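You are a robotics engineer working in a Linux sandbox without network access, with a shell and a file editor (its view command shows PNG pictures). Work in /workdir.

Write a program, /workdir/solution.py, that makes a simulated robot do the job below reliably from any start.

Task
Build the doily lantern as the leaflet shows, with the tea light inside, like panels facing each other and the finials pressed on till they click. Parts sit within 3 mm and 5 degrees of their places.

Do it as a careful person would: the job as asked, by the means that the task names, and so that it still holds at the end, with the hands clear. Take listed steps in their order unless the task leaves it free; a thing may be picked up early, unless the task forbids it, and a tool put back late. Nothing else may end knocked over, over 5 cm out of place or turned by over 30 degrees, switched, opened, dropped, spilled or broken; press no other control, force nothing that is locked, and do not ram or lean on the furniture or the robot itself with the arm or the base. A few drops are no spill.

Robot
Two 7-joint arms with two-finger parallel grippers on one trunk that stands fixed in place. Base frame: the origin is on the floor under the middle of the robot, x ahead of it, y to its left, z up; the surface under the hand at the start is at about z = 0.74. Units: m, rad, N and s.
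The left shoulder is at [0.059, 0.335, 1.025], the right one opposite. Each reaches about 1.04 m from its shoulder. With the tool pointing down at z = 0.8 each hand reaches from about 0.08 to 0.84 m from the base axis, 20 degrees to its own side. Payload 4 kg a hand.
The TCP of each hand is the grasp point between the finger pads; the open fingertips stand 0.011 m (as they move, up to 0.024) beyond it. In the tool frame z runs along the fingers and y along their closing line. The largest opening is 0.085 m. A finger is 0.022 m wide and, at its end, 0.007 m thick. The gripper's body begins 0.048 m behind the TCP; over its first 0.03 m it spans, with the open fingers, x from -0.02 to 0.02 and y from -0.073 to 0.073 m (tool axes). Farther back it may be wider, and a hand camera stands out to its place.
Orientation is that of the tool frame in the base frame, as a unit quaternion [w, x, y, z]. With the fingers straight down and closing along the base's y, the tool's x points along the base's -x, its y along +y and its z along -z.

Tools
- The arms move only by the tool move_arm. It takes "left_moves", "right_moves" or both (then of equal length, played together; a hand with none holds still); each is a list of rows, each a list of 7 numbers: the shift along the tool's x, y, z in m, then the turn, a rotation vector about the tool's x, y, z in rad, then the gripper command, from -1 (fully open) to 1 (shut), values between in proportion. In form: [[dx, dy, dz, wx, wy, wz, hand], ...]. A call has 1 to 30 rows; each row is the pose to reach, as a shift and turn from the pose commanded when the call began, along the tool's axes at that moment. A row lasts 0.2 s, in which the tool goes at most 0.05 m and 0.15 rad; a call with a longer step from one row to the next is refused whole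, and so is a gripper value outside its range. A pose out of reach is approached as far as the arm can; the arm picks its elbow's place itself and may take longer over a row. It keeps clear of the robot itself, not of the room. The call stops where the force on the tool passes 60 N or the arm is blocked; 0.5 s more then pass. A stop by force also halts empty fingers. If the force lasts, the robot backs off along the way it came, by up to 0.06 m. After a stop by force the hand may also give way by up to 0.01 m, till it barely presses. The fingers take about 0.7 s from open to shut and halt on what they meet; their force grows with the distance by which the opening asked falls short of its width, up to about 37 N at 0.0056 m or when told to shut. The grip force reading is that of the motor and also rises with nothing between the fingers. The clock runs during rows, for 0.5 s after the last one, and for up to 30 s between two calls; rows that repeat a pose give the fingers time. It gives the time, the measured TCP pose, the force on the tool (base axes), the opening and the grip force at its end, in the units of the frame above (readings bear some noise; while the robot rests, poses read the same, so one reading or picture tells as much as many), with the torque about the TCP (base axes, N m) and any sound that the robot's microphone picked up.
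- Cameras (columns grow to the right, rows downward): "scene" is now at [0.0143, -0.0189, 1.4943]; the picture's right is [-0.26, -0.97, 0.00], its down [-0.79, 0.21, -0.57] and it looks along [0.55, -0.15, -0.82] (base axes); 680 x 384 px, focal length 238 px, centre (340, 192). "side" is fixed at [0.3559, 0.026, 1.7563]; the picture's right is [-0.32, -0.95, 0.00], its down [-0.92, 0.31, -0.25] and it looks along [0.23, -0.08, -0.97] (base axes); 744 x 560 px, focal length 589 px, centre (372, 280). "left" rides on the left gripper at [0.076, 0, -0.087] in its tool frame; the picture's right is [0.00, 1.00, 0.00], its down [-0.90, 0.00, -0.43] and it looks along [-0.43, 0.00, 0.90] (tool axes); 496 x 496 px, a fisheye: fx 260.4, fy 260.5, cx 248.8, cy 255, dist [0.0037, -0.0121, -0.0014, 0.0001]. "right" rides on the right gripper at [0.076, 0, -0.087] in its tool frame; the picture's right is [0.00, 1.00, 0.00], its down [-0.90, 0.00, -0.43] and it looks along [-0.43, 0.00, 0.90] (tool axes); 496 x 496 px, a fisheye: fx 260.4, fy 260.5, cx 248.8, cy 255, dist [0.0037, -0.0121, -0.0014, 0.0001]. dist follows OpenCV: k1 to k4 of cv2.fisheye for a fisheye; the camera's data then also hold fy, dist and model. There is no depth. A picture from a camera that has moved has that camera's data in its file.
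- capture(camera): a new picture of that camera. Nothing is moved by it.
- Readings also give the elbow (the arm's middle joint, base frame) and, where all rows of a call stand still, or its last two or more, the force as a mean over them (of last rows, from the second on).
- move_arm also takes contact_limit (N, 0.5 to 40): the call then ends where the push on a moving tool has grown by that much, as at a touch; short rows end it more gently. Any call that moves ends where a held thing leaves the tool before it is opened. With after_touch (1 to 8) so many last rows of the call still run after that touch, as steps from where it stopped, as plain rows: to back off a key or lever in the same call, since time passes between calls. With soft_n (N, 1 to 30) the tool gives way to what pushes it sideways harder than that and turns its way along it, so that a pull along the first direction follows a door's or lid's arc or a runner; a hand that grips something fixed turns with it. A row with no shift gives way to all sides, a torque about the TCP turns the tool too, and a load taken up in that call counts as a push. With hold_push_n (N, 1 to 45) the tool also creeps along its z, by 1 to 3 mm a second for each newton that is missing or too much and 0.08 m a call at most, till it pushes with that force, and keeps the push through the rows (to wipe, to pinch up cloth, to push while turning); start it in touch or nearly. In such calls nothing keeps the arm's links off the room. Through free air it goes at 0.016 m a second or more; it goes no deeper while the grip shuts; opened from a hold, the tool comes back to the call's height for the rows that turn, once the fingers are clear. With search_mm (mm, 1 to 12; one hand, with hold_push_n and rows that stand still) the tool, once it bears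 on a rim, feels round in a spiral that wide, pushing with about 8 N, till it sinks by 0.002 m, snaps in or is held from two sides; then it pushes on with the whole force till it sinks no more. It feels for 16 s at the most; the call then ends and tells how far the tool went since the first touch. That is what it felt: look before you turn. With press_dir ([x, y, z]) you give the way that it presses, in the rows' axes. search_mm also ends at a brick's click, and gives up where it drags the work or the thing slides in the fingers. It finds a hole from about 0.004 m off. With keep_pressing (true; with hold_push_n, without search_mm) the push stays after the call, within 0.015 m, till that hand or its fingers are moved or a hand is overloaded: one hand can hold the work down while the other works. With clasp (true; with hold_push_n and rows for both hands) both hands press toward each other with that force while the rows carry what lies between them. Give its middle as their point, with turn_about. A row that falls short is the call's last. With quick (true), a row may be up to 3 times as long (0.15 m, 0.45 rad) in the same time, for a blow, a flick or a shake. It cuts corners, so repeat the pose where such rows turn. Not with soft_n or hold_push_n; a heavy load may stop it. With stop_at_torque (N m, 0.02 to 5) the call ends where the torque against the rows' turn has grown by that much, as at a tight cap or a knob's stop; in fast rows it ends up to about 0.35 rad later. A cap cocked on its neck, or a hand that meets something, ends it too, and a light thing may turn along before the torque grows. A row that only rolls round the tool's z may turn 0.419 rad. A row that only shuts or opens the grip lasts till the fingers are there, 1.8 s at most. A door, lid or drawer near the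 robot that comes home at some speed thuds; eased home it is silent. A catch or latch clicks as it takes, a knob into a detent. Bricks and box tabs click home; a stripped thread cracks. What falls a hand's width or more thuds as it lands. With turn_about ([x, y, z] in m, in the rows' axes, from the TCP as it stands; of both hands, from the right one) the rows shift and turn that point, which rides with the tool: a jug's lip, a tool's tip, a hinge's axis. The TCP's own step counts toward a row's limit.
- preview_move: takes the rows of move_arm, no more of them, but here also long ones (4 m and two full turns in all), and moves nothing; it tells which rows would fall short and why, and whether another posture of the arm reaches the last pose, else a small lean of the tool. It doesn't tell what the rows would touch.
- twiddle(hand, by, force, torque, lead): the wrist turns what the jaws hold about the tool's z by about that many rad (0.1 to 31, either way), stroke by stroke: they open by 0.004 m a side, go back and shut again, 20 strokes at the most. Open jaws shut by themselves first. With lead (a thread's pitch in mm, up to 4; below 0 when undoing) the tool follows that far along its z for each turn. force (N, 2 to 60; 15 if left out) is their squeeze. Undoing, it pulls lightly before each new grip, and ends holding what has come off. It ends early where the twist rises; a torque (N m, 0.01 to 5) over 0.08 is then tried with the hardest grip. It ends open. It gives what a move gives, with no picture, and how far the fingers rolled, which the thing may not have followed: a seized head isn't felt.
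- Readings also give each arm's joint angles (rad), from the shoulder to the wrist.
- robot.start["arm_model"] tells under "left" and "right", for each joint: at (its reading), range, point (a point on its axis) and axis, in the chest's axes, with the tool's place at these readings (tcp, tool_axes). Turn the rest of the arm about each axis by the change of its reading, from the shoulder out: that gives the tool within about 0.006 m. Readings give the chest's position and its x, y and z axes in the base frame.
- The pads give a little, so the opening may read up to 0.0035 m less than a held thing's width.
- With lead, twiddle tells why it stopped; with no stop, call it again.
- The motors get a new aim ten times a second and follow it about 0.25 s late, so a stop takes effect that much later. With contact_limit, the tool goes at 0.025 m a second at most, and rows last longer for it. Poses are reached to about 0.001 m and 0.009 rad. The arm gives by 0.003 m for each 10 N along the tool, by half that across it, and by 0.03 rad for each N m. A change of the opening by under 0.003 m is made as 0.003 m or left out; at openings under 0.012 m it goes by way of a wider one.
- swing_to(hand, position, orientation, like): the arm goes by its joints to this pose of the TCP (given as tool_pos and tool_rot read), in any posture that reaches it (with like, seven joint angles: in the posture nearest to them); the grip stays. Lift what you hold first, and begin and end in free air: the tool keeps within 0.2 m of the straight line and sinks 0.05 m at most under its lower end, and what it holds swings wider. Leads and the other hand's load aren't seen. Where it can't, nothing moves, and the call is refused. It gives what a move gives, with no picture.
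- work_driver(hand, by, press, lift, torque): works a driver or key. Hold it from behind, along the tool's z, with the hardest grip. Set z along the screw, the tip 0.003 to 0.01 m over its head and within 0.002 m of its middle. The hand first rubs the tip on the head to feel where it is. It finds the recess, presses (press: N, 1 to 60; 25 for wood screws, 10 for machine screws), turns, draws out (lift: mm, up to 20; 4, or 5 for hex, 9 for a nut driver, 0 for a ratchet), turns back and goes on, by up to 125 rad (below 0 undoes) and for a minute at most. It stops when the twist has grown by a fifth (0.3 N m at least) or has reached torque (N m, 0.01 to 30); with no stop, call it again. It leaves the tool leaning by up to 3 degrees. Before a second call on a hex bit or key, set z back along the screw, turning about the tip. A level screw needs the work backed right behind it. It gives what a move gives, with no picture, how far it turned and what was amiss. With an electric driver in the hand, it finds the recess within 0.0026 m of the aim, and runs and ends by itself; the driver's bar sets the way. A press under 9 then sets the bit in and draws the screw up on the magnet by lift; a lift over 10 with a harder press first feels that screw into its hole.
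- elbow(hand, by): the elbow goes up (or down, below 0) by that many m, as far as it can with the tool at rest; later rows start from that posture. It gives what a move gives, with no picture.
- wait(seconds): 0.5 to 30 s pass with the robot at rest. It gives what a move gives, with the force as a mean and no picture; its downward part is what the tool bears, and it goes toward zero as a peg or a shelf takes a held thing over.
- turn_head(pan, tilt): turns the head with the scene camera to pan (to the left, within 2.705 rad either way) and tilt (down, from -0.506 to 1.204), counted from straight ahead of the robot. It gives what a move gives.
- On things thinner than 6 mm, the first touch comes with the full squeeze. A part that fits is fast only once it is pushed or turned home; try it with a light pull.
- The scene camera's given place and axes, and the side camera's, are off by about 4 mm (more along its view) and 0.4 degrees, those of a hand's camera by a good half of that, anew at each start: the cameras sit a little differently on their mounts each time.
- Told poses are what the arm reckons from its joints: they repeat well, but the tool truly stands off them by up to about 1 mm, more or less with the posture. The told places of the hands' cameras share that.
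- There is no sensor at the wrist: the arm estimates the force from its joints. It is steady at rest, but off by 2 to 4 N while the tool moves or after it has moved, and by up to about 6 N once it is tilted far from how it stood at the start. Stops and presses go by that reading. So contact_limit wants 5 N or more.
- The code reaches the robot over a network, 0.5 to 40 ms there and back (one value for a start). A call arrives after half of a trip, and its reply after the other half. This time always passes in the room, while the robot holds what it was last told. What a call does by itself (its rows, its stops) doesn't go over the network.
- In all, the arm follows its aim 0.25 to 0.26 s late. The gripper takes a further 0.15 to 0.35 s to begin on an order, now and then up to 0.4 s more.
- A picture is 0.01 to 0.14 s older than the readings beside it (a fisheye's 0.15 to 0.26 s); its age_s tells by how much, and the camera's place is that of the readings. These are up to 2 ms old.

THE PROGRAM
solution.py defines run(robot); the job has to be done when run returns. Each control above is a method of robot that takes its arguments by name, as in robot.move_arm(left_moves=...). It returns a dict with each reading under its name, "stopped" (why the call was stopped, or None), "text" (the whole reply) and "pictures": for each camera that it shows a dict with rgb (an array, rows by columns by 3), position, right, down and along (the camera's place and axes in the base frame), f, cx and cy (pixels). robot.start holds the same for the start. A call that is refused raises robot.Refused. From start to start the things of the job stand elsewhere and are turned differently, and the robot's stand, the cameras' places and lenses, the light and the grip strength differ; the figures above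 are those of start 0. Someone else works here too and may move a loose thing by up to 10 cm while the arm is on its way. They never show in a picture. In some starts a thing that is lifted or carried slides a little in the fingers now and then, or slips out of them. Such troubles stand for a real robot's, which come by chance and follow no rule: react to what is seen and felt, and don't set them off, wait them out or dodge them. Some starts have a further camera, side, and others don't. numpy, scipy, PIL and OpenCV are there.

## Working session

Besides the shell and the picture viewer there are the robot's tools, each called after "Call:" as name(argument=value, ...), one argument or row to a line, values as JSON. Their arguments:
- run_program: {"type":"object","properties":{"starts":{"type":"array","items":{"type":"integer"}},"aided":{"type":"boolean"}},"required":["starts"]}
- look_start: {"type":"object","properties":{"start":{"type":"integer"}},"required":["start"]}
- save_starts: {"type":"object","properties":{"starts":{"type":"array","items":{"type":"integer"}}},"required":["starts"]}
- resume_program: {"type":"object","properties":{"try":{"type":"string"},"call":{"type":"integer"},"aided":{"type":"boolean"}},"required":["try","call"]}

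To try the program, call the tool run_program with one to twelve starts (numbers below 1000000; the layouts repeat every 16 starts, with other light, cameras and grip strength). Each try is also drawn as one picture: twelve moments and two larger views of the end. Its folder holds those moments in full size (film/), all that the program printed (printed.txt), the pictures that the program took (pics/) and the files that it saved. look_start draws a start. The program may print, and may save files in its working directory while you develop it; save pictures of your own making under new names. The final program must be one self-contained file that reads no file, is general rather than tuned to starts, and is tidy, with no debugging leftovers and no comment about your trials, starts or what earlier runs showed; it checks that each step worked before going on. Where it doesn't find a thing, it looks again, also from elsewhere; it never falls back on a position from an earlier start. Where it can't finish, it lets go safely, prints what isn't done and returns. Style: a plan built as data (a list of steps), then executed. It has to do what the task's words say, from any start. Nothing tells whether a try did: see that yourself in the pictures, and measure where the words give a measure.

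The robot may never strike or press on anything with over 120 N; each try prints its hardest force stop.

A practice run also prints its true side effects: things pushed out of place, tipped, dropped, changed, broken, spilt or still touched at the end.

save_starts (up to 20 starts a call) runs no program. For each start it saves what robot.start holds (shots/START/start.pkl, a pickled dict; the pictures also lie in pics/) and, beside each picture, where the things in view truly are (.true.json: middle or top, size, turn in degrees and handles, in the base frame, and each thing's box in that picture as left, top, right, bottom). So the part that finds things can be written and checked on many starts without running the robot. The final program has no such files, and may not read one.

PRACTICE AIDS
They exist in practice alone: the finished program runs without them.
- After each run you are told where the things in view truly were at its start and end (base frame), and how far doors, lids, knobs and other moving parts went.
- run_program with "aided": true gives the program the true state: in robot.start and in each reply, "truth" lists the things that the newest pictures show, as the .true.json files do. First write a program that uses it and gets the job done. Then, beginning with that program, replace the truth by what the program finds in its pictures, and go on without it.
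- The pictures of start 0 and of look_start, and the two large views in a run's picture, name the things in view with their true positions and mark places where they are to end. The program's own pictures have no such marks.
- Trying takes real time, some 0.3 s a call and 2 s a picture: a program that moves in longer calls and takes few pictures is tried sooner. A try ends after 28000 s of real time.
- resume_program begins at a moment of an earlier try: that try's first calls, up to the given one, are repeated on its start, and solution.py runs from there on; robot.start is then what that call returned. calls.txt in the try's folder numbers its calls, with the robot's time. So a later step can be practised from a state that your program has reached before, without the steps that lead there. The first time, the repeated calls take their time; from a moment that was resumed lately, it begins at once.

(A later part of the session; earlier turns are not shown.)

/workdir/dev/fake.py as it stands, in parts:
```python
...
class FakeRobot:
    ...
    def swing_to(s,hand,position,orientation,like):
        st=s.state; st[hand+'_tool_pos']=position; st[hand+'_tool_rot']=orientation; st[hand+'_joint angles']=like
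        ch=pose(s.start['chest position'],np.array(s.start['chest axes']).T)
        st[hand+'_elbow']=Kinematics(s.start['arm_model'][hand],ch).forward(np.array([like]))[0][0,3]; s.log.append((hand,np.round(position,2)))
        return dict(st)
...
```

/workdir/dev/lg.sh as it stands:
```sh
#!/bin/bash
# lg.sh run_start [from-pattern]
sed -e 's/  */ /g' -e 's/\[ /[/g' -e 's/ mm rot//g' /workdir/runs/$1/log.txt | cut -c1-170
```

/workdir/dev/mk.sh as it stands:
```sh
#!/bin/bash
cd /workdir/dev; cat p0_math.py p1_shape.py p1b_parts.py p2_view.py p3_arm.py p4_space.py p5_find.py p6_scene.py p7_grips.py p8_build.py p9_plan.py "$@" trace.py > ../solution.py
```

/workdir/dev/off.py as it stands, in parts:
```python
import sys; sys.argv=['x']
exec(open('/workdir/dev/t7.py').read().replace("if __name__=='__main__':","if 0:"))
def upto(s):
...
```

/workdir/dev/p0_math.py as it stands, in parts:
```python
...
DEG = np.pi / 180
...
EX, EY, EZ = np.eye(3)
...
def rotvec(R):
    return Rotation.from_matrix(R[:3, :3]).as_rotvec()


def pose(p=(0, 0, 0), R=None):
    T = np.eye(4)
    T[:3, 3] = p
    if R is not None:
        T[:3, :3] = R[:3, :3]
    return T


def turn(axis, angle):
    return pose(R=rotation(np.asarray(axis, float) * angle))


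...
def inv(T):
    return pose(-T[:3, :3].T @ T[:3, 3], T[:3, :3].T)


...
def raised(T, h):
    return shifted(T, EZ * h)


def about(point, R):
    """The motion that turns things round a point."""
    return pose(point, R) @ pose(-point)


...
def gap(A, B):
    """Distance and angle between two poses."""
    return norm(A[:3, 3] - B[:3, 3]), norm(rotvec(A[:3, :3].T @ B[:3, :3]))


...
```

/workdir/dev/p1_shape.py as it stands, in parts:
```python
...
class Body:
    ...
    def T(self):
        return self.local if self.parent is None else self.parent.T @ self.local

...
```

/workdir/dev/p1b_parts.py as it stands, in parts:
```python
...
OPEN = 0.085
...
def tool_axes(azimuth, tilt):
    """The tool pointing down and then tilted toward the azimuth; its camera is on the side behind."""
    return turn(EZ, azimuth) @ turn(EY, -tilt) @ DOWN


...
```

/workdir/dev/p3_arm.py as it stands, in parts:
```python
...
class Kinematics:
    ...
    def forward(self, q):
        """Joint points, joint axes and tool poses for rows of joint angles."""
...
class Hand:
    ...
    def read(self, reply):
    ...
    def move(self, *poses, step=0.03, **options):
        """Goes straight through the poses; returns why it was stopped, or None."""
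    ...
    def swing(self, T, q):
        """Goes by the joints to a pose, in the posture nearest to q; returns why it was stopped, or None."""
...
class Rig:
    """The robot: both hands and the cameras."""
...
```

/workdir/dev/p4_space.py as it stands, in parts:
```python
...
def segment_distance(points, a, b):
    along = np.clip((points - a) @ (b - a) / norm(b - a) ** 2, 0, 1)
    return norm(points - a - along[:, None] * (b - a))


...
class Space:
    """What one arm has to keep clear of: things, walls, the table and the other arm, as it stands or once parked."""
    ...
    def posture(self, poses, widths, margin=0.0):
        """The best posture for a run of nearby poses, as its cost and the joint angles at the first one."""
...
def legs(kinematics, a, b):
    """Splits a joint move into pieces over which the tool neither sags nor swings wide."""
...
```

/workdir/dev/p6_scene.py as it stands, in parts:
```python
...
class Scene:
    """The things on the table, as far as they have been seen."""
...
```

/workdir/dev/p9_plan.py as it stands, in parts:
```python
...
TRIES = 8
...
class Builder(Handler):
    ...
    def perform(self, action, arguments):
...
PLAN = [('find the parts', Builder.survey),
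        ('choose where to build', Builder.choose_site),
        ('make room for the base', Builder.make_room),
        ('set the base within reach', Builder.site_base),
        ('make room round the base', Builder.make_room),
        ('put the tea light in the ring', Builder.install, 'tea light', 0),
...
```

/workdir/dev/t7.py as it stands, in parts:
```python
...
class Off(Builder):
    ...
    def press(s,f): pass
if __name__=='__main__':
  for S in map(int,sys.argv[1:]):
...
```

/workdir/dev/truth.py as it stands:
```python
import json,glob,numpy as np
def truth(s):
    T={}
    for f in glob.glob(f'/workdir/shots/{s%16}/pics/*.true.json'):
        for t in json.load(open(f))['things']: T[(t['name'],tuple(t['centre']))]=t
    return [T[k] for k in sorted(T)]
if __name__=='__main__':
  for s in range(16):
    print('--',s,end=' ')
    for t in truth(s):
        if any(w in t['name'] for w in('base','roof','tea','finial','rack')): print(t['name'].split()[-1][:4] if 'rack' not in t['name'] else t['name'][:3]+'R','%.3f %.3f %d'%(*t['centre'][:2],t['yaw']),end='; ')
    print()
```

```bash
cd /workdir/dev; cat > t9.py <<'EOF'
import sys; A=sys.argv[1:]; sys.argv=['x']
exec(open('/workdir/dev/t7.py').read().replace("if __name__=='__main__':","if 0:"))
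np.set_printoptions(precision=2,suppress=True,linewidth=200)
tr=travel
def travel(scene,hand,T,q):
    if hand.load: print(hand.name,hand.load.name,T[:3,3].round(3),'z',T[:3,2],'x',T[:3,0],'q',q)
    tr(scene,hand,T,q)
for S in map(int,A):
    B=Off(FakeRobot(S%16)); TRIES=1
    for title,action,*a in PLAN: B.perform(getattr(Off,action.__name__),a)
print(B.rig.left.kinematics.range)
EOF
OMP_NUM_THREADS=1 python t9.py 9 11; grep -h -B3 REFUSED ../runs/013_start11/trace.txt | cut -c1-200 | head -30
```

```text
right tea light [ 0.47 -0.18  0.84] z [-0.31  0.27 -0.91] x [-0.69  0.6   0.41] q [-0.09  0.76 -0.38  1.59 -0.09  1.08  2.25]
right post [ 0.52 -0.21  0.92] z [ 0.03 -0.5  -0.87] x [-0.06  0.86 -0.5 ] q [ 0.31  0.69 -0.4   1.49  0.69  1.4   0.72]
left post [ 0.51 -0.12  0.92] z [ 0.03 -0.5  -0.87] x [-0.06  0.86 -0.5 ] q [ 0.6   0.68 -0.    1.45 -0.6   0.77 -1.85]
left post [ 0.42 -0.22  0.92] z [ 0.5   0.03 -0.87] x [-0.86 -0.06 -0.5 ] q [ 1.06  0.85 -0.34  1.14  0.84  1.19  1.47]
left post [ 0.42 -0.13  0.92] z [-0.31 -0.02 -0.95] x [ 0.95  0.07 -0.31] q [ 0.67  0.94 -0.31  0.86 -0.    1.55 -0.95]
right pink panel [ 0.51 -0.17  1.03] z [ 0.  0. -1.] x [-0.07  1.    0.  ] q [-0.2   0.55 -0.92  1.37  0.44  1.43  0.93]
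right pink panel [ 0.42 -0.18  1.03] z [ 0.01 -0.17 -0.98] x [-0.07  0.98 -0.17] q [-0.29  0.53 -1.29  1.61  0.61  1.55  0.58]
right blue panel [ 0.47 -0.22  1.03] z [ 0.  0. -1.] x [1.   0.07 0.  ] q [-0.52  0.54 -1.25  1.56  0.52  1.42 -0.71]
right blue panel [ 0.47 -0.13  1.03] z [-0.17 -0.01 -0.98] x [ 0.98  0.07 -0.17] q [ 0.04  0.55 -0.67  1.29  0.23  1.55 -0.61]
right roof [ 0.47 -0.17  0.98] z [ 0.  0. -1.] x [ 0.75 -0.66  0.  ] q [-0.36  0.6  -1.17  1.64  0.57  1.29 -1.63]
right finial [ 0.52 -0.23  0.93] z [-0.07  0.98 -0.17] x [-0.01  0.17  0.98] q [-0.59  1.02 -0.31  1.58 -0.92  1.49  2.53]
right finial [ 0.52 -0.4   0.8 ] z [-0.  0. -1.] x [ 1.    0.07 -0.  ] q [-0.42  0.71 -0.4   1.78  0.39  0.73 -0.13]
right finial [ 0.5  -0.11  0.94] z [ 0.52 -0.78 -0.34] x [ 0.19 -0.28  0.94] q [ 1.13  0.92  0.16  1.51  0.93  1.49 -2.45]
right finial [ 0.43 -0.24  0.93] z [-0.07  0.98 -0.17] x [ 0.01 -0.17 -0.98] q [-0.62  0.92 -0.16  1.87 -0.91  1.5  -0.37]
right finial [ 0.52 -0.4   0.8 ] z [-0. -0. -1.] x [ 0.98  0.21 -0.  ] q [-0.42  0.71 -0.4   1.78  0.39  0.73  0.02]
right finial [ 0.41 -0.11  0.94] z [ 0.52 -0.78 -0.34] x [ 0.19 -0.28  0.94] q [ 1.4   0.88  0.34  1.69  0.74  1.42 -2.5 ]
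left base [ 0.44 -0.04  0.83] z [ 0.  0. -1.] x [ 1. -0.  0.] q [ 0.57  0.78 -0.37  1.49  0.32  0.93 -1.03]
right tea light [ 0.44 -0.04  0.84] z [ 0.  0. -1.] x [ 0.71 -0.71  0.  ] q [ 0.37  0.66 -0.42  1.7   0.34  0.85 -1.73]
right post [ 0.49 -0.09  0.92] z [-0.   -0.5  -0.87] x [ 0.    0.87 -0.5 ] q [ 0.75  0.79 -0.    1.23  0.38  1.5   0.72]
left post [0.49 0.   0.92] z [-0.   -0.31 -0.95] x [ 0.    0.95 -0.31] q [ 0.1   0.63 -0.65  1.59  0.15  0.84 -2.27]
left post [ 0.39 -0.09  0.92] z [ 0.31  0.   -0.95] x [-0.95  0.   -0.31] q [ 0.65  0.63 -0.65  1.6   0.78  1.04  1.54]
left post [0.4  0.   0.92] z [-0.31  0.   -0.95] x [ 0.95 -0.   -0.31] q [ 0.43  0.7  -0.39  1.37  0.03  1.34 -0.78]
left pink panel [ 0.49 -0.04  1.03] z [ 0.  0. -1.] x [0. 1. 0.] q [ 0.63  0.65 -0.19  0.99  0.11  1.51 -2.36]
left pink panel [ 0.39 -0.04  1.03] z [ 0.  0. -1.] x [-0. -1.  0.] q [ 0.37  0.59 -0.86  1.28  0.44  1.46  0.38]
left blue panel [ 0.44 -0.09  1.03] z [ 0.  0. -1.] x [-1.  0.  0.] q [ 0.75  0.65 -0.19  0.99  0.11  1.5   2.23]
left blue panel [0.44 0.   1.03] z [ 0.  0. -1.] x [ 1. -0.  0.] q [ 0.24  0.59 -0.86  1.28  0.44  1.46 -1.06]
right roof [ 0.44 -0.04  0.98] z [ 0.  0. -1.] x [-1.  0.  0.] q [ 0.09  0.59 -0.91  1.5   0.47  1.28  2.08]
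right finial [ 0.49 -0.11  0.94] z [-0.24  0.91 -0.34] x [ 0.09 -0.33 -0.94] q [-0.32  0.9  -0.34  1.63 -0.9   1.33 -0.71]
left finial [0.49 0.02 0.94] z [-0.24 -0.91 -0.34] x [ 0.09  0.33 -0.94] q [-0.15  0.9  -0.34  1.64 -1.03  1.21 -0.72]
right finial [ 0.4  -0.11  0.94] z [-0.47  0.81 -0.34] x [-0.17  0.3   0.94] q [-0.37  0.91 -0.51  1.7  -0.66  1.34  2.42]
right finial [0.38 0.01 0.94] z [ 0.91 -0.24 -0.34] x [-0.33  0.09 -0.94] q [ 1.36  0.76 -0.19  1.98  1.32  1.44  0.38]
[[-3.05  3.05]
 [-2.2   2.2 ]
 [-3.05  3.05]
 [ 0.03  2.53]
 [-3.05  3.05]
 [-2.04  2.04]
 [-3.05  3.05]]
#347 t=629 R swing   -> p=[308.4, -332.5, 1107.2] F=[1.1, -0.1, 0.3] w=85.3 g=0.0 armgap min [329, 305, 337, 299] end [329, 305, 337, 299]
#348 t=631 R swing   -> p=[264.4, -345.5, 1072.5] F=[2.0, 0.8, 0.8] w=85.3 g=0.0 armgap min [329, 305, 337, 299] end [362, 340, 364, 327]
#349 t=633 R swing   -> p=[278.2, -266.4, 1064.5] F=[0.9, -0.8, -0.8] w=85.3 g=0.0 armgap min [329, 268, 329, 249] end [329, 268, 329, 249]
REFUSED swing_to it found no way there; nothing moved armgap min [176, 269, 188, 249] end [176, 293, 188, 286] [ 0.133 -0.314  1.   ]
--
#351 t=641 R swing   -> p=[252.9, -186.7, 1152.6] F=[0.3, -0.8, -0.8] w=85.3 g=0.0 armgap min [312, 201, 317, 200] end [312, 201, 317, 200]
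#352 t=643 R swing   -> p=[317.4, -209.2, 1165.2] F=[-0.7, 0.5, -1.7] w=85.3 g=0.1 armgap min [311, 181, 315, 181] end [314, 181, 315, 181]
#353 t=645 R swing   -> p=[104.4, -162.9, 1067.0] F=[1.9, 1.9, 0.1] w=85.3 g=0.0 armgap min [285, 175, 285, 174] end [300, 300, 298, 297]
REFUSED swing_to it found no way there; nothing moved armgap min [203, 301, 204, 297] end [203, 341, 204, 333] [ 0.043 -0.315  1.026]
REFUSED swing_to it found no way there; nothing moved armgap min [181, 301, 182, 297] end [181, 318, 182, 306] [ 0.135 -0.357  0.986]
REFUSED swing_to it found no way there; nothing moved armgap min [193, 301, 198, 297] end [193, 319, 198, 309] [ 0.138 -0.356  0.992]
#354 t=654 R swing   -> p=[101.3, -161.8, 1067.2] F=[1.8, 0.7, -1.3] w=85.3 g=0.1 armgap min [301, 301, 298, 297] end [304, 304, 303, 302]
REFUSED swing_to it found no way there; nothing moved armgap min [187, 304, 190, 302] end [187, 319, 190, 308] [ 0.137 -0.356  0.989]
REFUSED swing_to it found no way there; nothing moved armgap min [187, 304, 190, 302] end [187, 319, 190, 308] [ 0.136 -0.357  0.989]
REFUSED swing_to it found no way there; nothing moved armgap min [200, 304, 207, 302] end [200, 320, 207, 312] [ 0.139 -0.356  0.995]
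#355 t=655 R swing   -> p=[98.5, -160.5, 1066.3] F=[0.9, -0.3, 0.2] w=85.3 g=0.1 armgap min [304, 304, 303, 302] end [309, 309, 308, 306]
REFUSED swing_to it found no way there; nothing moved armgap min [193, 308, 198, 306] end [193, 319, 198, 310] [ 0.138 -0.356  0.992]
REFUSED swing_to it found no way there; nothing moved armgap min [193, 308, 198, 306] end [193, 319, 198, 309] [ 0.137 -0.356  0.992]
REFUSED swing_to it found no way there; nothing moved armgap min [207, 308, 216, 306] end [207, 321, 216, 314] [ 0.14  -0.356  0.998]
#356 t=656 R swing   -> p=[96.3, -159.1, 1065.5] F=[1.0, -0.4, -0.4] w=85.3 g=0.1 armgap min [308, 308, 307, 306] end [313, 312, 312, 310]
REFUSED swing_to it found no way there; nothing moved armgap min [200, 312, 207, 310] end [200, 320, 207, 312] [ 0.139 -0.356  0.995]
REFUSED swing_to it found no way there; nothing moved armgap min [175, 293, 190, 288] end [175, 293, 190, 288] [ 0.13  -0.315  1.011]
REFUSED swing_to it found no way there; nothing moved armgap min [189, 297, 208, 293] end [189, 297, 208, 293] [ 0.131 -0.316  1.016]
#357 t=658 R swing   -> p=[93.2, -158.5, 1064.6] F=[1.3, -0.2, -0.5] w=85.3 g=0.0 armgap min [312, 312, 311, 310] end [317, 317, 317, 315]
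REFUSED swing_to it found no way there; nothing moved armgap min [182, 295, 199, 291] end [182, 295, 199, 291] [ 0.13  -0.316  1.013]
REFUSED swing_to it found no way there; nothing moved armgap min [182, 295, 199, 290] end [182, 295, 199, 290] [ 0.131 -0.315  1.013]
REFUSED swing_to it found no way there; nothing moved armgap min [196, 298, 218, 295] end [196, 298, 218, 295] [ 0.132 -0.315  1.019]
#358 t=659 R swing   -> p=[89.9, -158.0, 1063.5] F=[1.5, 1.1, -0.4] w=85.3 g=0.2 armgap min [317, 317, 317, 315] end [323, 322, 323, 320]
REFUSED swing_to it found no way there; nothing moved armgap min [189, 296, 208, 293] end [189, 296, 208, 293] [ 0.131 -0.315  1.016]
REFUSED swing_to it found no way there; nothing moved armgap min [190, 296, 209, 293] end [190, 296, 209, 293] [ 0.131 -0.315  1.016]
```

```bash
cd /workdir; sed -n 128,142p runs/013_start9/calls.txt; cat dev/fake.py; grep -n -i "refus" runs/013_start9/calls.txt | head -3; dev/lg.sh 013_start9 | head -40
```

```text
128 296.3 s capture
129 297.2 s move_arm
130 299.3 s move_arm
131 300.9 s move_arm
132 301.8 s move_arm
133 304.1 s move_arm
134 304.1 s capture
135 305.2 s move_arm
136 306.6 s swing_to
137 308.0 s swing_to
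138 309.5 s swing_to
139 313.1 s swing_to
140 314.5 s swing_to
141 316.0 s swing_to
142 317.4 s swing_to
import pickle
class FakeRobot:
    class Refused(Exception): pass
    def __init__(s,n): s.start=pickle.load(open(f'/workdir/shots/{n}/start.pkl','rb')); s.state=dict(s.start); s.log=[]
    def swing_to(s,hand,position,orientation,like):
        st=s.state; st[hand+'_tool_pos']=position; st[hand+'_tool_rot']=orientation; st[hand+'_joint angles']=like
        ch=pose(s.start['chest position'],np.array(s.start['chest axes']).T)
        st[hand+'_elbow']=Kinematics(s.start['arm_model'][hand],ch).forward(np.array([like]))[0][0,3]; s.log.append((hand,np.round(position,2)))
        return dict(st)
    def capture(s,camera): return s.start
[0 1s] == find the parts
[25 14s] groove 3 1.26
[25 15s] groove 3 1.51
[25 15s] groove 2 1.62
[25 15s] groove 1 2.17
[25 15s] == choose where to build
[25 15s] site [467.9 -173.33 740.1 ] [-0.01 -0.02 3.82] 1.0150002753938328 -> [467.9 -173.33 740.1 ] [-0.01 -0.02 3.82] 1.0150002753938328
[25 15s] == make room for the base
[25 15s] == set the base within reach
[25 15s] == make room round the base
[25 15s] == put the tea light in the ring
[25 16s] choose tea light ('right', 1) 2.05
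[29 17s] confirm tea light 0.87 0.87 [-0.9 1.56 -0. ] [-0. 0. -0.06]
[40 17s] measure tea light 0.75 [0.44 0.73 1.73] [-0.47 0.07 -0.01] | 0.95 [0.07 -0.21 0.39] [-0.05 -0. 0.18]
[44 18s] measure tea light 0.82 [0.31 -0.12 0.21] [-0.64 -0.58 -0.01] | 0.93 [-0.03 -0.03 -0.61] [-0.03 -0. -0.01]
[45 18s] settle 1 [-0.3 -0.1 -0.4]
[46 18s] peck tea light 0 [0.45 0.3 2.04] [0.06 0.06 0.27] [0.7 1.4 2.2]
[49 18s] lowered tea light 0 [0.67 0.38 1.53] [0.23 -0.17 0.36] [-2.9 -0.5 17.6]
[53 18s] placed tea light 0.85 [0.03 -0.35 0.6 ] [0.22 0.05 -0.04]
[53 18s] == stand a post in its socket
[53 18s] choose post ('right', 48) 0.3
[59 19s] confirm post 0.96 0.83 [-0.25 -2.08 0.07] [-0.09 0. -0.44]
[65 19s] rack standing 0.68 hanging 0.95 risen 4.8 [0.63 -0.94 0.02] [-0. 0.01 0.22]
[75 21s] measure post 0.92 [-0.58 -0.08 0.82] [0.02 -0.25 0.03] | 0.90 [1.73 -0.02 0.66] [-0.01 -0.01 -0.2 ]
[79 21s] measure post 0.90 [0.28 -0.04 0.16] [-0.03 -0.08 0.05] | 0.88 [-0.37 -0.06 -0.95] [0.03 -0.01 0.03]
[86 21s] settle 7 [-0.1 0.1 -0.3]
[87 21s] peck post 0 [-0.19 -0.11 14.18] [-0.15 0.45 -0.07] [1.3 0.9 -1.7]
[90 21s] lowered post 0 [-0.75 -1.21 -2.49] [-0.47 0.8 -0.06] [-1. -1.5 12.3]
[94 21s] placed post 0.92 [0. 0.17 0.37] [-0.1 -0.04 -0.44]
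[94 21s] == stand a post in its socket
[94 21s] choose post ('left', 30) 0.64
[99 22s] confirm post 0.93 0.59 [2.14 0.64 0.1 ] [0. -0.12 0.17]
[105 22s] rack standing 0.54 hanging 0.73 risen 6.8 [0.15 1.23 -0. ] [0. 0.01 -0.13]
[108 22s] rack standing 0.59 hanging 0.73 risen 6.9 [0.16 1.9 0.02] [-0.01 -0. -0.12]
[111 22s] rack standing 0.56 hanging 0.77 risen 7.3 [0.42 2.08 0.01] [-0.01 -0. -0.11]
[114 22s] TROUBLE the post rack came along with a post
[124 23s] match 0.86 0.71 [747.72 149.9 739.9 ] [0.03 -0.09 146.33]
[124 23s] match 0.29 0.14 [808.65 216.05 740. ] [-0.03 0. -49.04]
[124 23s] match 0.06 0.15 [789.21 106.64 739.98] [0.01 0. -149.24]
[124 23s] refound post rack [747.72 149.9 739.9 ] [0.03 -0.09 146.33] 0.67
```

```bash
cd /workdir/dev; cat > e8.py <<'EOF'


def run(robot):
    print([k for k in robot.start if 'left' not in k and 'right' not in k])
    def quat(R):
        x, y, z, w = map(float, Rotation.from_matrix(R[:3, :3]).as_quat()); return [w, x, y, z]
    def sw(p, R, like=None):
        try:
            r = robot.swing_to(hand='left', position=list(map(float, p)), orientation=quat(R), **({'like': like} if like else {}))
            print('ok', np.round(p, 3), np.round(r['left_joint angles'], 2), r['stopped']); return r
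        except robot.Refused as e: print('NO', np.round(p, 3), str(e)[:200])
    R = tool_axes(-86*DEG, 30*DEG); like = [0.6, 0.68, 0, 1.45, -0.6, 0.77, -1.85]
    w, x, y, z = robot.start['left_tool_rot']; R0 = Rotation.from_quat([x, y, z, w]).as_matrix()
    r = sw((.735, .131, 1.02), R0, robot.start['left_joint angles'])
    w, x, y, z = r['left_tool_rot']; T0 = pose(r['left_tool_pos'], Rotation.from_quat([x, y, z, w]).as_matrix())
    D = inv(T0) @ pose((.512, -.123, .97), R)
    print(robot.preview_move(left_moves=[[*map(float, D[:3, 3]), *map(float, rotvec(D)), 1]])['text'][:600])
    for p in [(.512, -.123, .97), (.512, -.123, 1.05), (.512, -.123, 1.15), (.6, -.123, .97), (.42, -.123, .97), (.512, 0, .97), (.512, -.2, .97), (.512, -.123, .97)]:
        sw(p, R, like)
    for p in [(.512, -.123, .97)]:
        sw(p, R)
EOF
./mk.sh e8.py
```

```text
(no output)
```

Call:
resume_program(
  try="013_start9",
  call=135,
)

```text
start 9: the program ran to its end; ended at 307 s after 11 calls; force stops 0; side effects: lantern post2 is still touched; picture: runs/015_start9/film.png
truly, at the start (base frame, m): lantern base middle [0.468, -0.173, 0.757], turned 4.0 degrees; lantern post middle [0.787, 0.211, 0.819], turned 57.0 degrees; lantern post middle [0.76, 0.171, 0.819], turned 57.0 degrees; lantern post middle [0.734, 0.131, 0.819], turned -33.0 degrees; lantern post middle [0.708, 0.09, 0.819], turned -123.0 degrees; tea light middle [0.775, 0.02, 0.758], turned -171.0 degrees; doily panel middle [0.601, 0.1, 0.799], turned -17.0 degrees; doily panel middle [0.58, 0.027, 0.799], turned -17.0 degrees; doily panel middle [0.591, 0.063, 0.799], turned -17.0 degrees; doily panel middle [0.569, -0.009, 0.799], turned -17.0 degrees; lantern roof middle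 [0.603, -0.416, 0.764], turned 160.0 degrees; brass finial middle [0.67, -0.204, 0.748], turned 16.0 degrees; brass finial middle [0.699, -0.11, 0.748], turned 12.0 degrees; brass finial middle [0.716, -0.209, 0.748], turned 4.0 degrees; brass finial middle [0.684, -0.022, 0.748], turned -47.0 degrees; letter a block middle [0.56, 0.465, 0.756], turned 2.0 degrees
truly, at the end (base frame, m): lantern base middle [0.468, -0.174, 0.757], turned 4.0 degrees; lantern post middle [0.787, 0.21, 0.819], turned 57.0 degrees; lantern post middle [0.761, 0.17, 0.819], turned 57.0 degrees; lantern post middle [0.735, 0.13, 0.97], turned -33.0 degrees; lantern post middle [0.517, -0.216, 0.822], turned 94.0 degrees; tea light middle [0.469, -0.174, 0.786], turned -78.0 degrees; doily panel middle [0.601, 0.1, 0.799], turned -17.0 degrees; doily panel middle [0.58, 0.027, 0.799], turned -17.0 degrees; doily panel middle [0.591, 0.063, 0.799], turned -17.0 degrees; doily panel middle [0.569, -0.009, 0.799], turned -17.0 degrees; lantern roof middle [0.603, -0.416, 0.764], turned 160.0 degrees; brass finial middle [0.67, -0.204, 0.748], turned 16.0 degrees; brass finial middle [0.699, -0.11, 0.748], turned 12.0 degrees; brass finial middle [0.716, -0.209, 0.748], turned 4.0 degrees; brass finial middle [0.684, -0.022, 0.748], turned -47.0 degrees; post holder middle [0.747, 0.15, 0.75], turned -123.0 degrees
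['stopped', 'text', 'time_s', 'chest position', 'chest axes', 'head pan, tilt', 'pictures', 'arm_model']
ok [0.735 0.131 1.02 ] [0.5  1.08 0.02 0.27 0.49 1.73 1.75] None
left hand would fall short: row 1 (row 1: joint 7 at its end (1 is at the shoulder); short by 0.013 m and 0.087 rad; another posture of the arm reaches the last pose)
NO [ 0.512 -0.123  0.97 ] it found no way there; nothing moved
NO [ 0.512 -0.123  1.05 ] it found no way there; nothing moved
NO [ 0.512 -0.123  1.15 ] it found no way there; nothing moved
NO [ 0.6   -0.123  0.97 ] it found no way there; nothing moved
NO [ 0.42  -0.123  0.97 ] it found no way there; nothing moved
NO [0.512 0.    0.97 ] it found no way there; nothing moved
NO [ 0.512 -0.2    0.97 ] it found no way there; nothing moved
NO [ 0.512 -0.123  0.97 ] it found no way there; nothing moved
NO [ 0.512 -0.123  0.97 ] it found no way there; nothing moved
```

```bash
cd /workdir/dev; cat > e7.py <<'EOF'


def run(robot):
    rig = Rig(robot); scene = Scene(rig); r = np.random.default_rng(1); out=[]
    hand = rig.left; hand.command = .72
    hand.move(raised(hand.T, .12))
    n=0
    while n < 150:
        T = pose((r.uniform(.4,.65), hand.side*r.uniform(-.1,.3), r.uniform(1.06,1.12))) @ tool_axes(r.uniform(0,6.3), r.uniform(-40,40)*DEG)
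        sp = Space(scene, hand); c, q = sp.posture([T], [OPEN])
        if q is None or len(legs(hand.kinematics, hand.q, q)) > 1: continue
        q0 = hand.q.copy(); n += 1; T0=hand.T
        try: hand.swing(T, q); out.append((hand.name, q0, q, T, 1, hand.q.copy(),T0,hand.width))
        except robot.Refused: out.append((hand.name, q0, q, T, 0, q0,T0,hand.width))
    pickle.dump(out, open('sw.pkl', 'wb'))
EOF
./mk.sh e7.py
```

```text
(no output)
```

Call:
resume_program(
  try="013_start9",
  call=135,
)

```text
start 9: the program ran to its end; ended at 1309 s after 151 calls; force stops 0; side effects: none; picture: runs/016_start9/film.png
truly, at the start (base frame, m): lantern base middle [0.468, -0.173, 0.757], turned 4.0 degrees; lantern post middle [0.787, 0.211, 0.819], turned 57.0 degrees; lantern post middle [0.76, 0.171, 0.819], turned 57.0 degrees; lantern post middle [0.734, 0.131, 0.819], turned -33.0 degrees; lantern post middle [0.708, 0.09, 0.819], turned -123.0 degrees; tea light middle [0.775, 0.02, 0.758], turned -171.0 degrees; doily panel middle [0.601, 0.1, 0.799], turned -17.0 degrees; doily panel middle [0.58, 0.027, 0.799], turned -17.0 degrees; doily panel middle [0.591, 0.063, 0.799], turned -17.0 degrees; doily panel middle [0.569, -0.009, 0.799], turned -17.0 degrees; lantern roof middle [0.603, -0.416, 0.764], turned 160.0 degrees; brass finial middle [0.67, -0.204, 0.748], turned 16.0 degrees; brass finial middle [0.699, -0.11, 0.748], turned 12.0 degrees; brass finial middle [0.716, -0.209, 0.748], turned 4.0 degrees; brass finial middle [0.684, -0.022, 0.748], turned -47.0 degrees; letter a block middle [0.56, 0.465, 0.756], turned 2.0 degrees
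truly, at the end (base frame, m): lantern base middle [0.468, -0.174, 0.757], turned 4.0 degrees; lantern post middle [0.787, 0.21, 0.819], turned 57.0 degrees; lantern post middle [0.761, 0.17, 0.819], turned 57.0 degrees; lantern post middle [0.412, 0.204, 0.749], turned -89.0 degrees; lantern post middle [0.517, -0.216, 0.822], turned 94.0 degrees; tea light middle [0.469, -0.174, 0.786], turned -78.0 degrees; doily panel middle [0.601, 0.1, 0.799], turned -17.0 degrees; doily panel middle [0.58, 0.027, 0.799], turned -17.0 degrees; doily panel middle [0.591, 0.063, 0.799], turned -17.0 degrees; doily panel middle [0.569, -0.009, 0.799], turned -17.0 degrees; lantern roof middle [0.603, -0.416, 0.764], turned 160.0 degrees; brass finial middle [0.67, -0.204, 0.748], turned 16.0 degrees; brass finial middle [0.699, -0.11, 0.748], turned 12.0 degrees; brass finial middle [0.716, -0.209, 0.748], turned 4.0 degrees; brass finial middle [0.684, -0.022, 0.748], turned -47.0 degrees; panel rack middle [0.586, 0.048, 0.749], turned -107.0 degrees
```

```bash
cd /workdir/dev; cat > t8.py <<'EOF'
exec(open('/workdir/dev/g2.py').read())
np.set_printoptions(precision=2,suppress=True,linewidth=200)
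D=pickle.load(open(f'/workdir/runs/016_start9/sw.pkl','rb'))
K=Rig(FakeRobot(9)).left.kinematics
print(len(D), sum(1-d[4] for d in D))
rows=[]
for n,q0,q,T,ok,q1,T0,w in D:
    if w<.01: continue
    P=K.forward(np.linspace(q0,q,30))[2]
    up=P[0,:3,:3].T@EZ
    tilt=np.arccos(np.clip((P[:,:3,:3]@up)[:,2],-1,1))/DEG
    rows.append((ok,tilt.max(),tilt[-1],gap(T0,T)[1]/DEG,*(q-q0)))
rows=np.array(rows); print(len(rows))
for r in rows[np.argsort(rows[:,1]-rows[:,2])][::2]: print(r)
EOF
OMP_NUM_THREADS=1 python t8.py
```

```text
150 5
150
[  0.    66.4   66.4  148.08  -1.14  -0.56  -1.49   1.71   0.42  -0.36  -3.43]
[ 1.    8.34  8.34 63.32 -0.44 -0.53 -0.87  1.26  0.36 -0.6   0.14]
[  1.    50.21  50.21 129.56  -0.06   0.27   0.57  -0.37  -0.42   0.3   -3.55]
[ 1.   22.6  22.6  34.91  0.68 -0.33  1.1   0.73 -0.52 -0.27 -0.04]
[ 1.   10.87 10.87 31.19  0.63  0.02  0.28 -0.01 -0.2  -0.26  0.14]
[ 1.   19.23 19.23 39.96 -0.2  -0.05 -0.33  0.11  0.29  0.3   0.47]
[ 1.   29.91 29.91 66.92 -0.96 -0.12 -0.43  0.23 -0.41  0.23 -0.5 ]
[ 1.   23.19 23.19 38.07  0.91  0.13  1.19 -0.72 -0.14  0.5   0.8 ]
[  1.    30.73  30.73 103.15   0.99   0.27   0.69  -0.66  -0.36   0.39   4.33]
[ 1.   30.93 30.93 59.29 -0.24  0.01  0.1  -0.11 -0.48 -0.22 -0.49]
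[  1.    32.34  32.34 136.07  -0.43  -0.01  -0.06   0.09  -0.1    0.03  -3.61]
[ 1.   13.53 13.53 36.18  0.25 -0.04 -0.27  0.26  0.06 -0.63 -0.99]
[  1.    28.66  28.66 105.15  -0.41  -0.18  -0.48   0.31  -0.05  -0.26   1.75]
[  1.     9.62   9.62 102.47  -0.99  -0.02  -1.07   0.51   0.17  -0.35  -1.89]
[  1.    43.65  43.65 166.11   0.05   0.02   0.51  -0.11  -0.3   -0.21  -2.88]
[ 1.   25.53 25.53 69.82  0.07  0.03  0.45  0.04 -0.51  0.24  1.44]
[ 1.   39.95 39.95 50.86 -0.49  0.05 -0.69  0.18  0.86 -0.34  0.35]
[ 1.   31.55 31.55 36.09  0.12 -0.09  0.78 -0.45 -0.44  0.64  0.53]
[ 1.   11.88 11.88 12.51  0.64  0.15  0.7  -0.42 -0.28  0.37  0.09]
[  1.    38.86  38.86 101.98  -0.39  -0.19   0.07   0.09  -0.73  -0.1   -1.18]
[ 1.   25.8  25.8  27.61 -0.01 -0.1  -0.91  0.36  0.66 -0.01 -1.09]
[ 1.   57.59 57.59 91.44 -0.83 -0.04 -0.57  0.19 -0.77 -0.09 -0.96]
[ 1.    2.09  2.09 61.36  0.24  0.04 -0.01  0.03  0.01 -0.   -1.33]
[ 1.   19.63 19.63 46.72  0.13 -0.13  0.73 -0.06 -0.43 -0.43 -4.94]
[  1.    45.53  45.53 179.15  -0.39  -0.    -0.85   0.66   0.61  -0.38   2.41]
[ 1.   22.53 22.53 53.76 -0.73 -0.4  -1.08  0.95  0.45 -0.55 -1.34]
[  1.    26.48  26.48 125.37   0.4   -0.04  -0.07   0.09   0.68   0.4    3.58]
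[  1.    58.92  58.92 115.16  -0.06  -0.1   -0.04   0.27   0.36   0.35   1.71]
[  1.    24.83  24.83 177.02  -0.11   0.09  -0.33  -0.03  -0.29   0.1   -3.36]
[  1.    25.11  25.11 179.    -0.1   -0.17  -0.82   0.56  -0.05  -0.78  -3.79]
[ 1.   11.65 11.65 29.1   0.58 -0.12  0.44  0.15 -0.11  0.17 -0.66]
[ 1.    1.76  1.76 17.9   0.48  0.18  0.16 -0.31 -0.03  0.11  0.01]
[ 1.   26.75 26.75 69.36  1.13  0.21  1.25 -0.62 -0.32  0.43  1.17]
[ 1.   18.49 18.49 93.6  -0.19 -0.3   0.08  0.43  0.15 -0.38 -1.41]
[ 1.   22.08 22.08 67.75 -0.66 -0.03 -0.82  0.49  0.66 -0.4  -1.46]
[  1.    12.09  12.09 108.7    0.82  -0.05   1.6   -0.31  -0.38   0.11  -1.13]
[  1.    67.67  67.67 137.63  -0.8   -0.07  -0.55   0.5    0.2   -0.58  -3.83]
[ 1.   11.24 11.24 29.5   0.4   0.17 -0.04 -0.4   0.19  0.06  0.16]
[  1.    36.99  36.99 121.02   0.72  -0.05   0.48  -0.08   0.28   0.09  -2.3 ]
[ 1.   19.15 19.15 69.32 -0.48 -0.03 -0.59  0.65  0.78 -0.17 -1.76]
[ 1.   16.62 16.62 34.17  0.77 -0.06  0.79 -0.38 -0.45  0.19 -0.44]
[ 1.   30.35 30.35 74.94  0.58  0.05  1.22 -0.53 -0.11  0.21  1.82]
[ 1.   25.02 25.02 49.76 -0.02  0.24  0.62 -0.5  -0.53  0.29  1.41]
[ 1.   39.66 39.66 47.97 -0.03 -0.14 -0.26  0.21  0.58 -0.47  0.3 ]
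[  1.    43.53  43.53 136.39   0.06   0.11  -0.12   0.12  -0.39  -0.38  -4.05]
[  1.    18.57  18.57 117.79  -0.08  -0.1   -1.27   0.73   0.82  -0.44   0.78]
[ 1.   11.78 11.78 63.55  0.55  0.14  1.19 -0.56 -0.25  0.18 -0.49]
[ 1.   21.68 21.68 21.92  0.21  0.01 -0.04  0.21 -0.33 -0.4  -0.19]
[  1.    55.68  55.68 135.53   0.9   -0.04   0.87  -0.53  -0.4    0.4   -3.74]
[ 1.    2.06  2.04 89.68 -0.06 -0.    0.13 -0.1  -0.22 -0.02  1.78]
[  1.    12.29  12.27 105.64   0.35  -0.06   0.85  -0.4   -0.47   0.3   -1.19]
[  1.    31.55  31.51 128.72  -0.36  -0.11  -0.72   0.47   0.27  -0.03   3.77]
[  1.    12.92  12.85 158.62   0.7   -0.08   0.23   0.03  -0.14   0.15  -4.03]
[  1.    42.59  42.23 166.68  -0.82  -0.13  -0.33   0.01  -0.46   0.42  -2.25]
[  1.    63.49  62.89 155.97  -1.6    1.02  -2.49  -0.49   0.72   0.05   1.7 ]
[ 1.    9.4   8.04 83.24 -0.02  0.02  0.02 -0.08 -0.   -0.36 -1.36]
[ 1.   17.69 16.23 73.15 -0.43 -0.06 -0.81  0.19  0.46 -0.38 -1.58]
[  1.     7.83   6.26 136.17   1.3    0.18   1.42  -0.91  -0.45   0.69   2.62]
[  1.    14.31  12.45 162.41  -0.03   0.05   0.46  -0.2   -0.34  -0.03   3.94]
[  1.     9.89   7.48 150.28  -0.82  -0.3   -1.18   0.58   0.08  -0.21  -2.91]
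[  1.    23.78  20.35 158.12   0.1   -0.2    0.33   0.23   0.03   0.33  -2.64]
[  1.    38.32  34.51 155.1   -0.02   0.05   0.4   -0.21   0.13   0.45   2.98]
[ 1.    9.91  5.63 89.31  0.63  0.08  1.27 -0.7  -0.47  0.29 -0.82]
[ 1.    7.65  2.92 11.07  0.79  0.22  1.18 -0.85 -0.55  0.18  0.69]
[  1.    41.47  35.93 146.67   1.61  -1.06   2.07   0.68   0.21  -0.57  -3.61]
[  1.    36.52  30.32 166.4   -0.37  -0.12  -0.38   0.23   0.48   0.52   2.77]
[  1.    72.11  64.64 164.35  -2.48   1.02  -2.98  -0.07   0.24   0.06   2.93]
[  1.    25.18  16.5  134.86   0.57  -0.08   0.59  -0.09   0.38   0.67   2.16]
[  1.    14.1    2.65 133.38  -1.32  -0.21  -1.14   0.81   0.36  -0.42  -3.94]
[  1.    12.56   0.31 168.66  -0.36  -0.01   0.39  -0.14  -0.46   0.27   3.64]
[  1.    18.21   3.9  106.51   0.6   -0.17  -0.31   0.52   0.53  -0.47   3.5 ]
[  1.    27.47  10.9  126.18   0.76   0.17   1.34  -1.12  -1.03   0.61  -3.29]
[  1.    34.81  11.01 116.16  -0.47  -0.26  -1.24   0.86   1.15  -0.15  -3.01]
[  1.    28.97   3.61 161.71   0.31  -0.05   0.74  -0.13  -0.65   0.74   3.25]
[  1.    43.35   5.41 130.29  -0.01   0.04   0.01  -0.2    0.75   0.71   3.98]
```

```bash
cd /workdir/dev; sed -i 's/if w<.01: continue/if w<.015: continue/; s/\[::2\]//; s/rows\[np.argsort(rows\[:,1\]-rows\[:,2\])\]/rows/' t8.py; OMP_NUM_THREADS=1 python t8.py; head -12 ../runs/016_start9/trace.txt | cut -c1-200; grep -n REFUSED ../runs/016_start9/trace.txt | cut -c1-30
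```

```text
150 5
21
[ 0.   44.38 43.66 84.53 -0.15 -0.49  0.69  0.79 -0.92  0.03 -4.57]
[  0.    66.4   66.4  148.08  -1.14  -0.56  -1.49   1.71   0.42  -0.36  -3.43]
[ 0.   47.61 47.61 50.19 -0.11 -0.47 -0.08  0.72 -0.87 -0.3  -0.54]
[ 1.    8.34  8.34 63.32 -0.44 -0.53 -0.87  1.26  0.36 -0.6   0.14]
[  0.    72.07  72.07 173.4    0.47   0.02   0.7   -0.35  -0.49  -0.14  -2.69]
[ 1.   11.49 11.49 60.44  0.51 -0.09  0.87 -0.32 -0.59  0.45 -0.47]
[  1.    50.21  50.21 129.56  -0.06   0.27   0.57  -0.37  -0.42   0.3   -3.55]
[ 1.   22.6  22.6  34.91  0.68 -0.33  1.1   0.73 -0.52 -0.27 -0.04]
[  1.    13.1    9.62 163.9   -0.86   0.03  -1.74  -0.38   0.44   0.1    2.01]
[  0.    23.84  23.84 146.57   1.28  -0.85   1.33   0.74   0.06  -0.73  -2.5 ]
[ 1.   21.67 21.67 27.69 -1.56  0.09 -1.67  0.7   0.43 -0.49  0.09]
[  1.     7.83   6.26 136.17   1.3    0.18   1.42  -0.91  -0.45   0.69   2.62]
[ 1.   36.18 36.18 90.4   0.11 -0.16 -0.25  0.3   0.1  -0.62 -5.15]
[ 1.   19.23 19.23 39.96 -0.2  -0.05 -0.33  0.11  0.29  0.3   0.47]
[  1.     2.17   0.64 108.25  -0.49  -0.01   0.02  -0.07  -0.09  -0.03   2.43]
[ 1.   10.87 10.87 31.19  0.63  0.02  0.28 -0.01 -0.2  -0.26  0.14]
[  1.    38.29  38.29 177.16  -0.99  -0.03  -0.86   0.33   0.1   -0.    -2.97]
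[ 1.   23.19 23.19 38.07  0.91  0.13  1.19 -0.72 -0.14  0.5   0.8 ]
[  1.     5.47   0.49 159.09  -0.47  -0.15  -1.11   0.74   0.4   -0.24   2.84]
[  1.    28.72  28.72 143.22   0.51   0.03   0.57  -0.3    0.26  -0.19  -2.43]
[ 1.   29.91 29.91 66.92 -0.96 -0.12 -0.43  0.23 -0.41  0.23 -0.5 ]
#1 t=307 L move_ n4 d=[-57.4, 0.4, -105.4]  -> p=[734.7, 131.4, 1029.7] F=[-0.1, 0.4, -0.3] w=17.9 g=18.3 
REFUSED swing_to it found no way there; nothing moved armgap min [493, 587, 495, 581] end [625, 685, 650, 684] [0.528 0.28  1.069]
REFUSED swing_to it found no way there; nothing moved armgap min [493, 587, 495, 581] end [549, 593, 564, 592] [0.506 0.231 1.085]
REFUSED swing_to it found no way there; nothing moved armgap min [417, 401, 417, 374] end [417, 401, 417, 374] [ 0.513 -0.046  1.084]
#2 t=311 L swing   -> p=[587.7, 12.2, 1089.3] F=[0.1, 2.7, 0.2] w=17.9 g=18.4 armgap min [420, 436, 426, 435] end [420, 436, 426, 435]
REFUSED swing_to it found no way there; nothing moved armgap min [358, 380, 367, 379] end [358, 380, 367, 379] [ 0.629 -0.084  1.092]
#3 t=314 L swing   -> p=[526.9, 104.0, 1105.2] F=[0.8, 0.4, 0.5] w=17.9 g=18.3 armgap min [390, 435, 412, 433] end [390, 462, 419, 462]
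#4 t=324 L swing   -> p=[571.0, 215.2, 1071.8] F=[-0.1, 0.1, 0.5] w=17.9 g=18.9 armgap min [391, 462, 418, 462] end [533, 596, 543, 594]
#5 t=328 L swing   -> p=[420.2, 242.1, 1111.6] F=[0.4, -0.6, 0.8] w=17.9 g=18.7 armgap min [499, 580, 527, 579] end [502, 618, 596, 618]
#6 t=334 L swing   -> p=[437.4, 92.8, 1113.3] F=[0.4, 0.6, 0.5] w=17.9 g=18.9 armgap min [472, 477, 477, 477] end [472, 477, 477, 477]
REFUSED swing_to it found no way there; nothing moved armgap min [457, 468, 469, 469] end [599, 553, 599, 541] [0.406 0.169 1.115]
#7 t=339 L swing   -> p=[415.2, 230.6, 1069.9] F=[-0.4, 0.5, 0.0] w=17.9 g=18.8 armgap min [472, 477, 477, 477] end [631, 626, 630, 609]
2:REFUSED swing_to it found no
3:REFUSED swing_to it found no
4:REFUSED swing_to it found no
6:REFUSED swing_to it found no
11:REFUSED swing_to it found n
```

```bash
cd /workdir/dev; cat > t8.py <<'EOF'
exec(open('/workdir/dev/g2.py').read())
np.set_printoptions(precision=2,suppress=True,linewidth=200)
D=pickle.load(open(f'/workdir/runs/016_start9/sw.pkl','rb'))
K=Rig(FakeRobot(9)).left.kinematics
up=D[0][6][:3,:3].T@EZ
for n,q0,q,T,ok,q1,T0,w in D:
    if w<.015: continue
    J,_,P=K.forward(np.linspace(q0,q,30))
    u=P[:,:3,:3]@up
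    tilt=np.arccos(np.clip(u[:,2],-1,1))/DEG
    foot=P[:,:3,3]-u*.125
    tt=np.arccos(-P[:,2,2])/DEG
    print(ok,'tilt %3d %3d max %3d'%(tilt[0],tilt[-1],tilt.max()),'tool %3d %3d %3d'%(tt[0],tt[-1],tt.max()),'foot z %.2f %.2f %.2f'%(foot[0,2],foot[-1,2],foot[:,2].min()),'wide %.2f'%segment_distance(foot,foot[0],foot[-1]).max(),'q',q,T[:3,3])
EOF
OMP_NUM_THREADS=1 python t8.py
```

```text
0 tilt   0  43 max  44 tool  28  15  28 foot z 0.90 0.98 0.90 wide 0.11 q [ 0.32  0.61  0.39  1.   -0.14  1.82 -2.82] [0.53 0.28 1.07]
0 tilt   0  66 max  66 tool  28  37  37 foot z 0.90 1.04 0.89 wide 0.05 q [-0.67  0.54 -1.79  1.91  1.21  1.43 -1.69] [0.51 0.23 1.08]
0 tilt   0  47 max  47 tool  28  19  28 foot z 0.90 1.00 0.90 wide 0.04 q [ 0.36  0.64 -0.38  0.93 -0.09  1.49  1.21] [ 0.51 -0.05  1.08]
1 tilt   0   8 max   8 tool  28  36  36 foot z 0.90 0.97 0.90 wide 0.01 q [ 0.03  0.58 -1.16  1.47  1.15  1.19  1.88] [0.59 0.01 1.09]
0 tilt   8  63 max  63 tool  37  35  37 foot z 0.97 1.04 0.96 wide 0.05 q [ 0.55  0.6  -0.4   1.09  0.65  1.02 -0.79] [ 0.63 -0.08  1.09]
1 tilt   8   2 max   8 tool  37  25  37 foot z 0.97 0.98 0.95 wide 0.03 q [ 0.58  0.49 -0.23  1.12  0.55  1.6   1.42] [0.53 0.1  1.11]
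1 tilt   2  53 max  53 tool  25  24  25 foot z 0.98 0.99 0.97 wide 0.08 q [ 0.52  0.77  0.33  0.74  0.13  1.9  -2.13] [0.57 0.21 1.07]
1 tilt  53  30 max  53 tool  24   2  25 foot z 1.00 1.00 1.00 wide 0.02 q [ 1.21  0.44  1.47  1.47 -0.4   1.64 -2.15] [0.42 0.24 1.11]
1 tilt  30  21 max  35 tool   2   7  12 foot z 1.00 1.00 0.97 wide 0.06 q [ 0.41  0.42 -0.25  1.12  0.08  1.73 -0.16] [0.44 0.09 1.11]
0 tilt  21   2 max  40 tool   7  30  30 foot z 1.00 1.00 1.00 wide 0.10 q [ 1.71 -0.42  1.12  1.86  0.13  1.   -2.65] [0.41 0.17 1.12]
1 tilt  21  43 max  43 tool   7  14  14 foot z 1.00 0.98 0.94 wide 0.05 q [-1.13  0.51 -1.88  1.82  0.5   1.24 -0.05] [0.42 0.23 1.07]
1 tilt  42  49 max  49 tool  14  20  20 foot z 0.98 0.99 0.96 wide 0.03 q [ 0.23  0.69 -0.36  0.88  0.05  1.92  2.61] [0.49 0.12 1.07]
1 tilt  48  12 max  48 tool  20  15  20 foot z 0.99 0.96 0.95 wide 0.08 q [ 0.32  0.54 -0.66  1.17  0.17  1.3  -2.56] [ 0.46 -0.07  1.08]
1 tilt  12  32 max  32 tool  15   3  15 foot z 0.95 0.98 0.95 wide 0.01 q [ 0.13  0.5  -0.96  1.26  0.46  1.6  -2.07] [0.43 0.05 1.09]
1 tilt  31  32 max  32 tool   3   4   4 foot z 0.98 1.00 0.98 wide 0.02 q [-0.34  0.51 -0.92  1.17  0.37  1.57  0.36] [0.55 0.24 1.1 ]
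1 tilt  32  43 max  43 tool   4  14  14 foot z 1.00 0.99 0.99 wide 0.02 q [ 0.3   0.56 -0.64  1.14  0.2   1.31  0.49] [ 0.49 -0.06  1.07]
1 tilt  43   5 max  43 tool  14  23  23 foot z 0.98 1.00 0.98 wide 0.07 q [-0.68  0.55 -1.49  1.45  0.3   1.31 -2.47] [0.48 0.13 1.12]
1 tilt   5  28 max  28 tool  23   0  23 foot z 0.99 1.01 0.97 wide 0.03 q [ 0.28  0.66 -0.18  0.71  0.11  1.78 -1.6 ] [0.59 0.14 1.12]
1 tilt  28  27 max  29 tool   0   0   5 foot z 1.01 0.97 0.97 wide 0.07 q [-0.18  0.51 -1.26  1.43  0.49  1.54  1.25] [0.42 0.1  1.07]
1 tilt  27  56 max  56 tool   0  28  28 foot z 0.96 1.04 0.96 wide 0.05 q [ 0.38  0.56 -0.64  1.11  0.77  1.35 -1.16] [0.6  0.02 1.11]
1 tilt  56  26 max  56 tool  28   1  28 foot z 1.04 0.99 0.99 wide 0.05 q [-0.57  0.45 -1.05  1.32  0.36  1.58 -1.66] [0.5  0.29 1.1 ]
```

```bash
cd /workdir/dev; cat > e7.py <<'EOF'


def run(robot):
    rig = Rig(robot); scene = Scene(rig); r = np.random.default_rng(1); out=[]
    hand = rig.left; hand.command = .72
    hand.move(raised(hand.T, .12))
    R = pose(R=hand.T); p = np.array([.53, .1, 1.1])
    def go(T, tag):
        c, q = Space(scene, hand).posture([T], [OPEN])
        if q is None: print(tag, 'no posture'); return False
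        q0 = hand.q.copy()
        try: hand.swing(T, q); print(tag, 'ok', (q-q0).round(1), hand.width); return True
        except robot.Refused: print(tag, 'NO', (q-q0).round(1)); return False
    N = pose(p) @ turn(EZ, 30*DEG) @ R
    go(N, 'neutral')
    ax = {'x': np.cross(N[:3, 1], EZ), 'y': N[:3, 1]}
    for name, s in (('x', 1), ('x', -1), ('y', 1), ('y', -1)):
        for a in (70, 60, 50, 45, 40, 35, 30):
            if go(about(p, turn(ax[name], s*a*DEG)) @ N, '%s %d' % (name, s*a)):
                go(N, ' back'); break
    for a in (-180, -150, -120, -100, -80, -60):
        if go(N @ turn(EZ, a*DEG), 'roll %d' % a) or go(N @ turn(EZ, -a*DEG), 'roll %d' % -a):
            go(N, ' back'); break
    for a in (180, 150, 120, 90):
        for s in (1, -1):
            if go(about(p, turn(EZ, s*a*DEG)) @ N, 'yaw %d' % (s*a)): go(N, ' back')
EOF
./mk.sh e7.py
```

```text
(no output)
```

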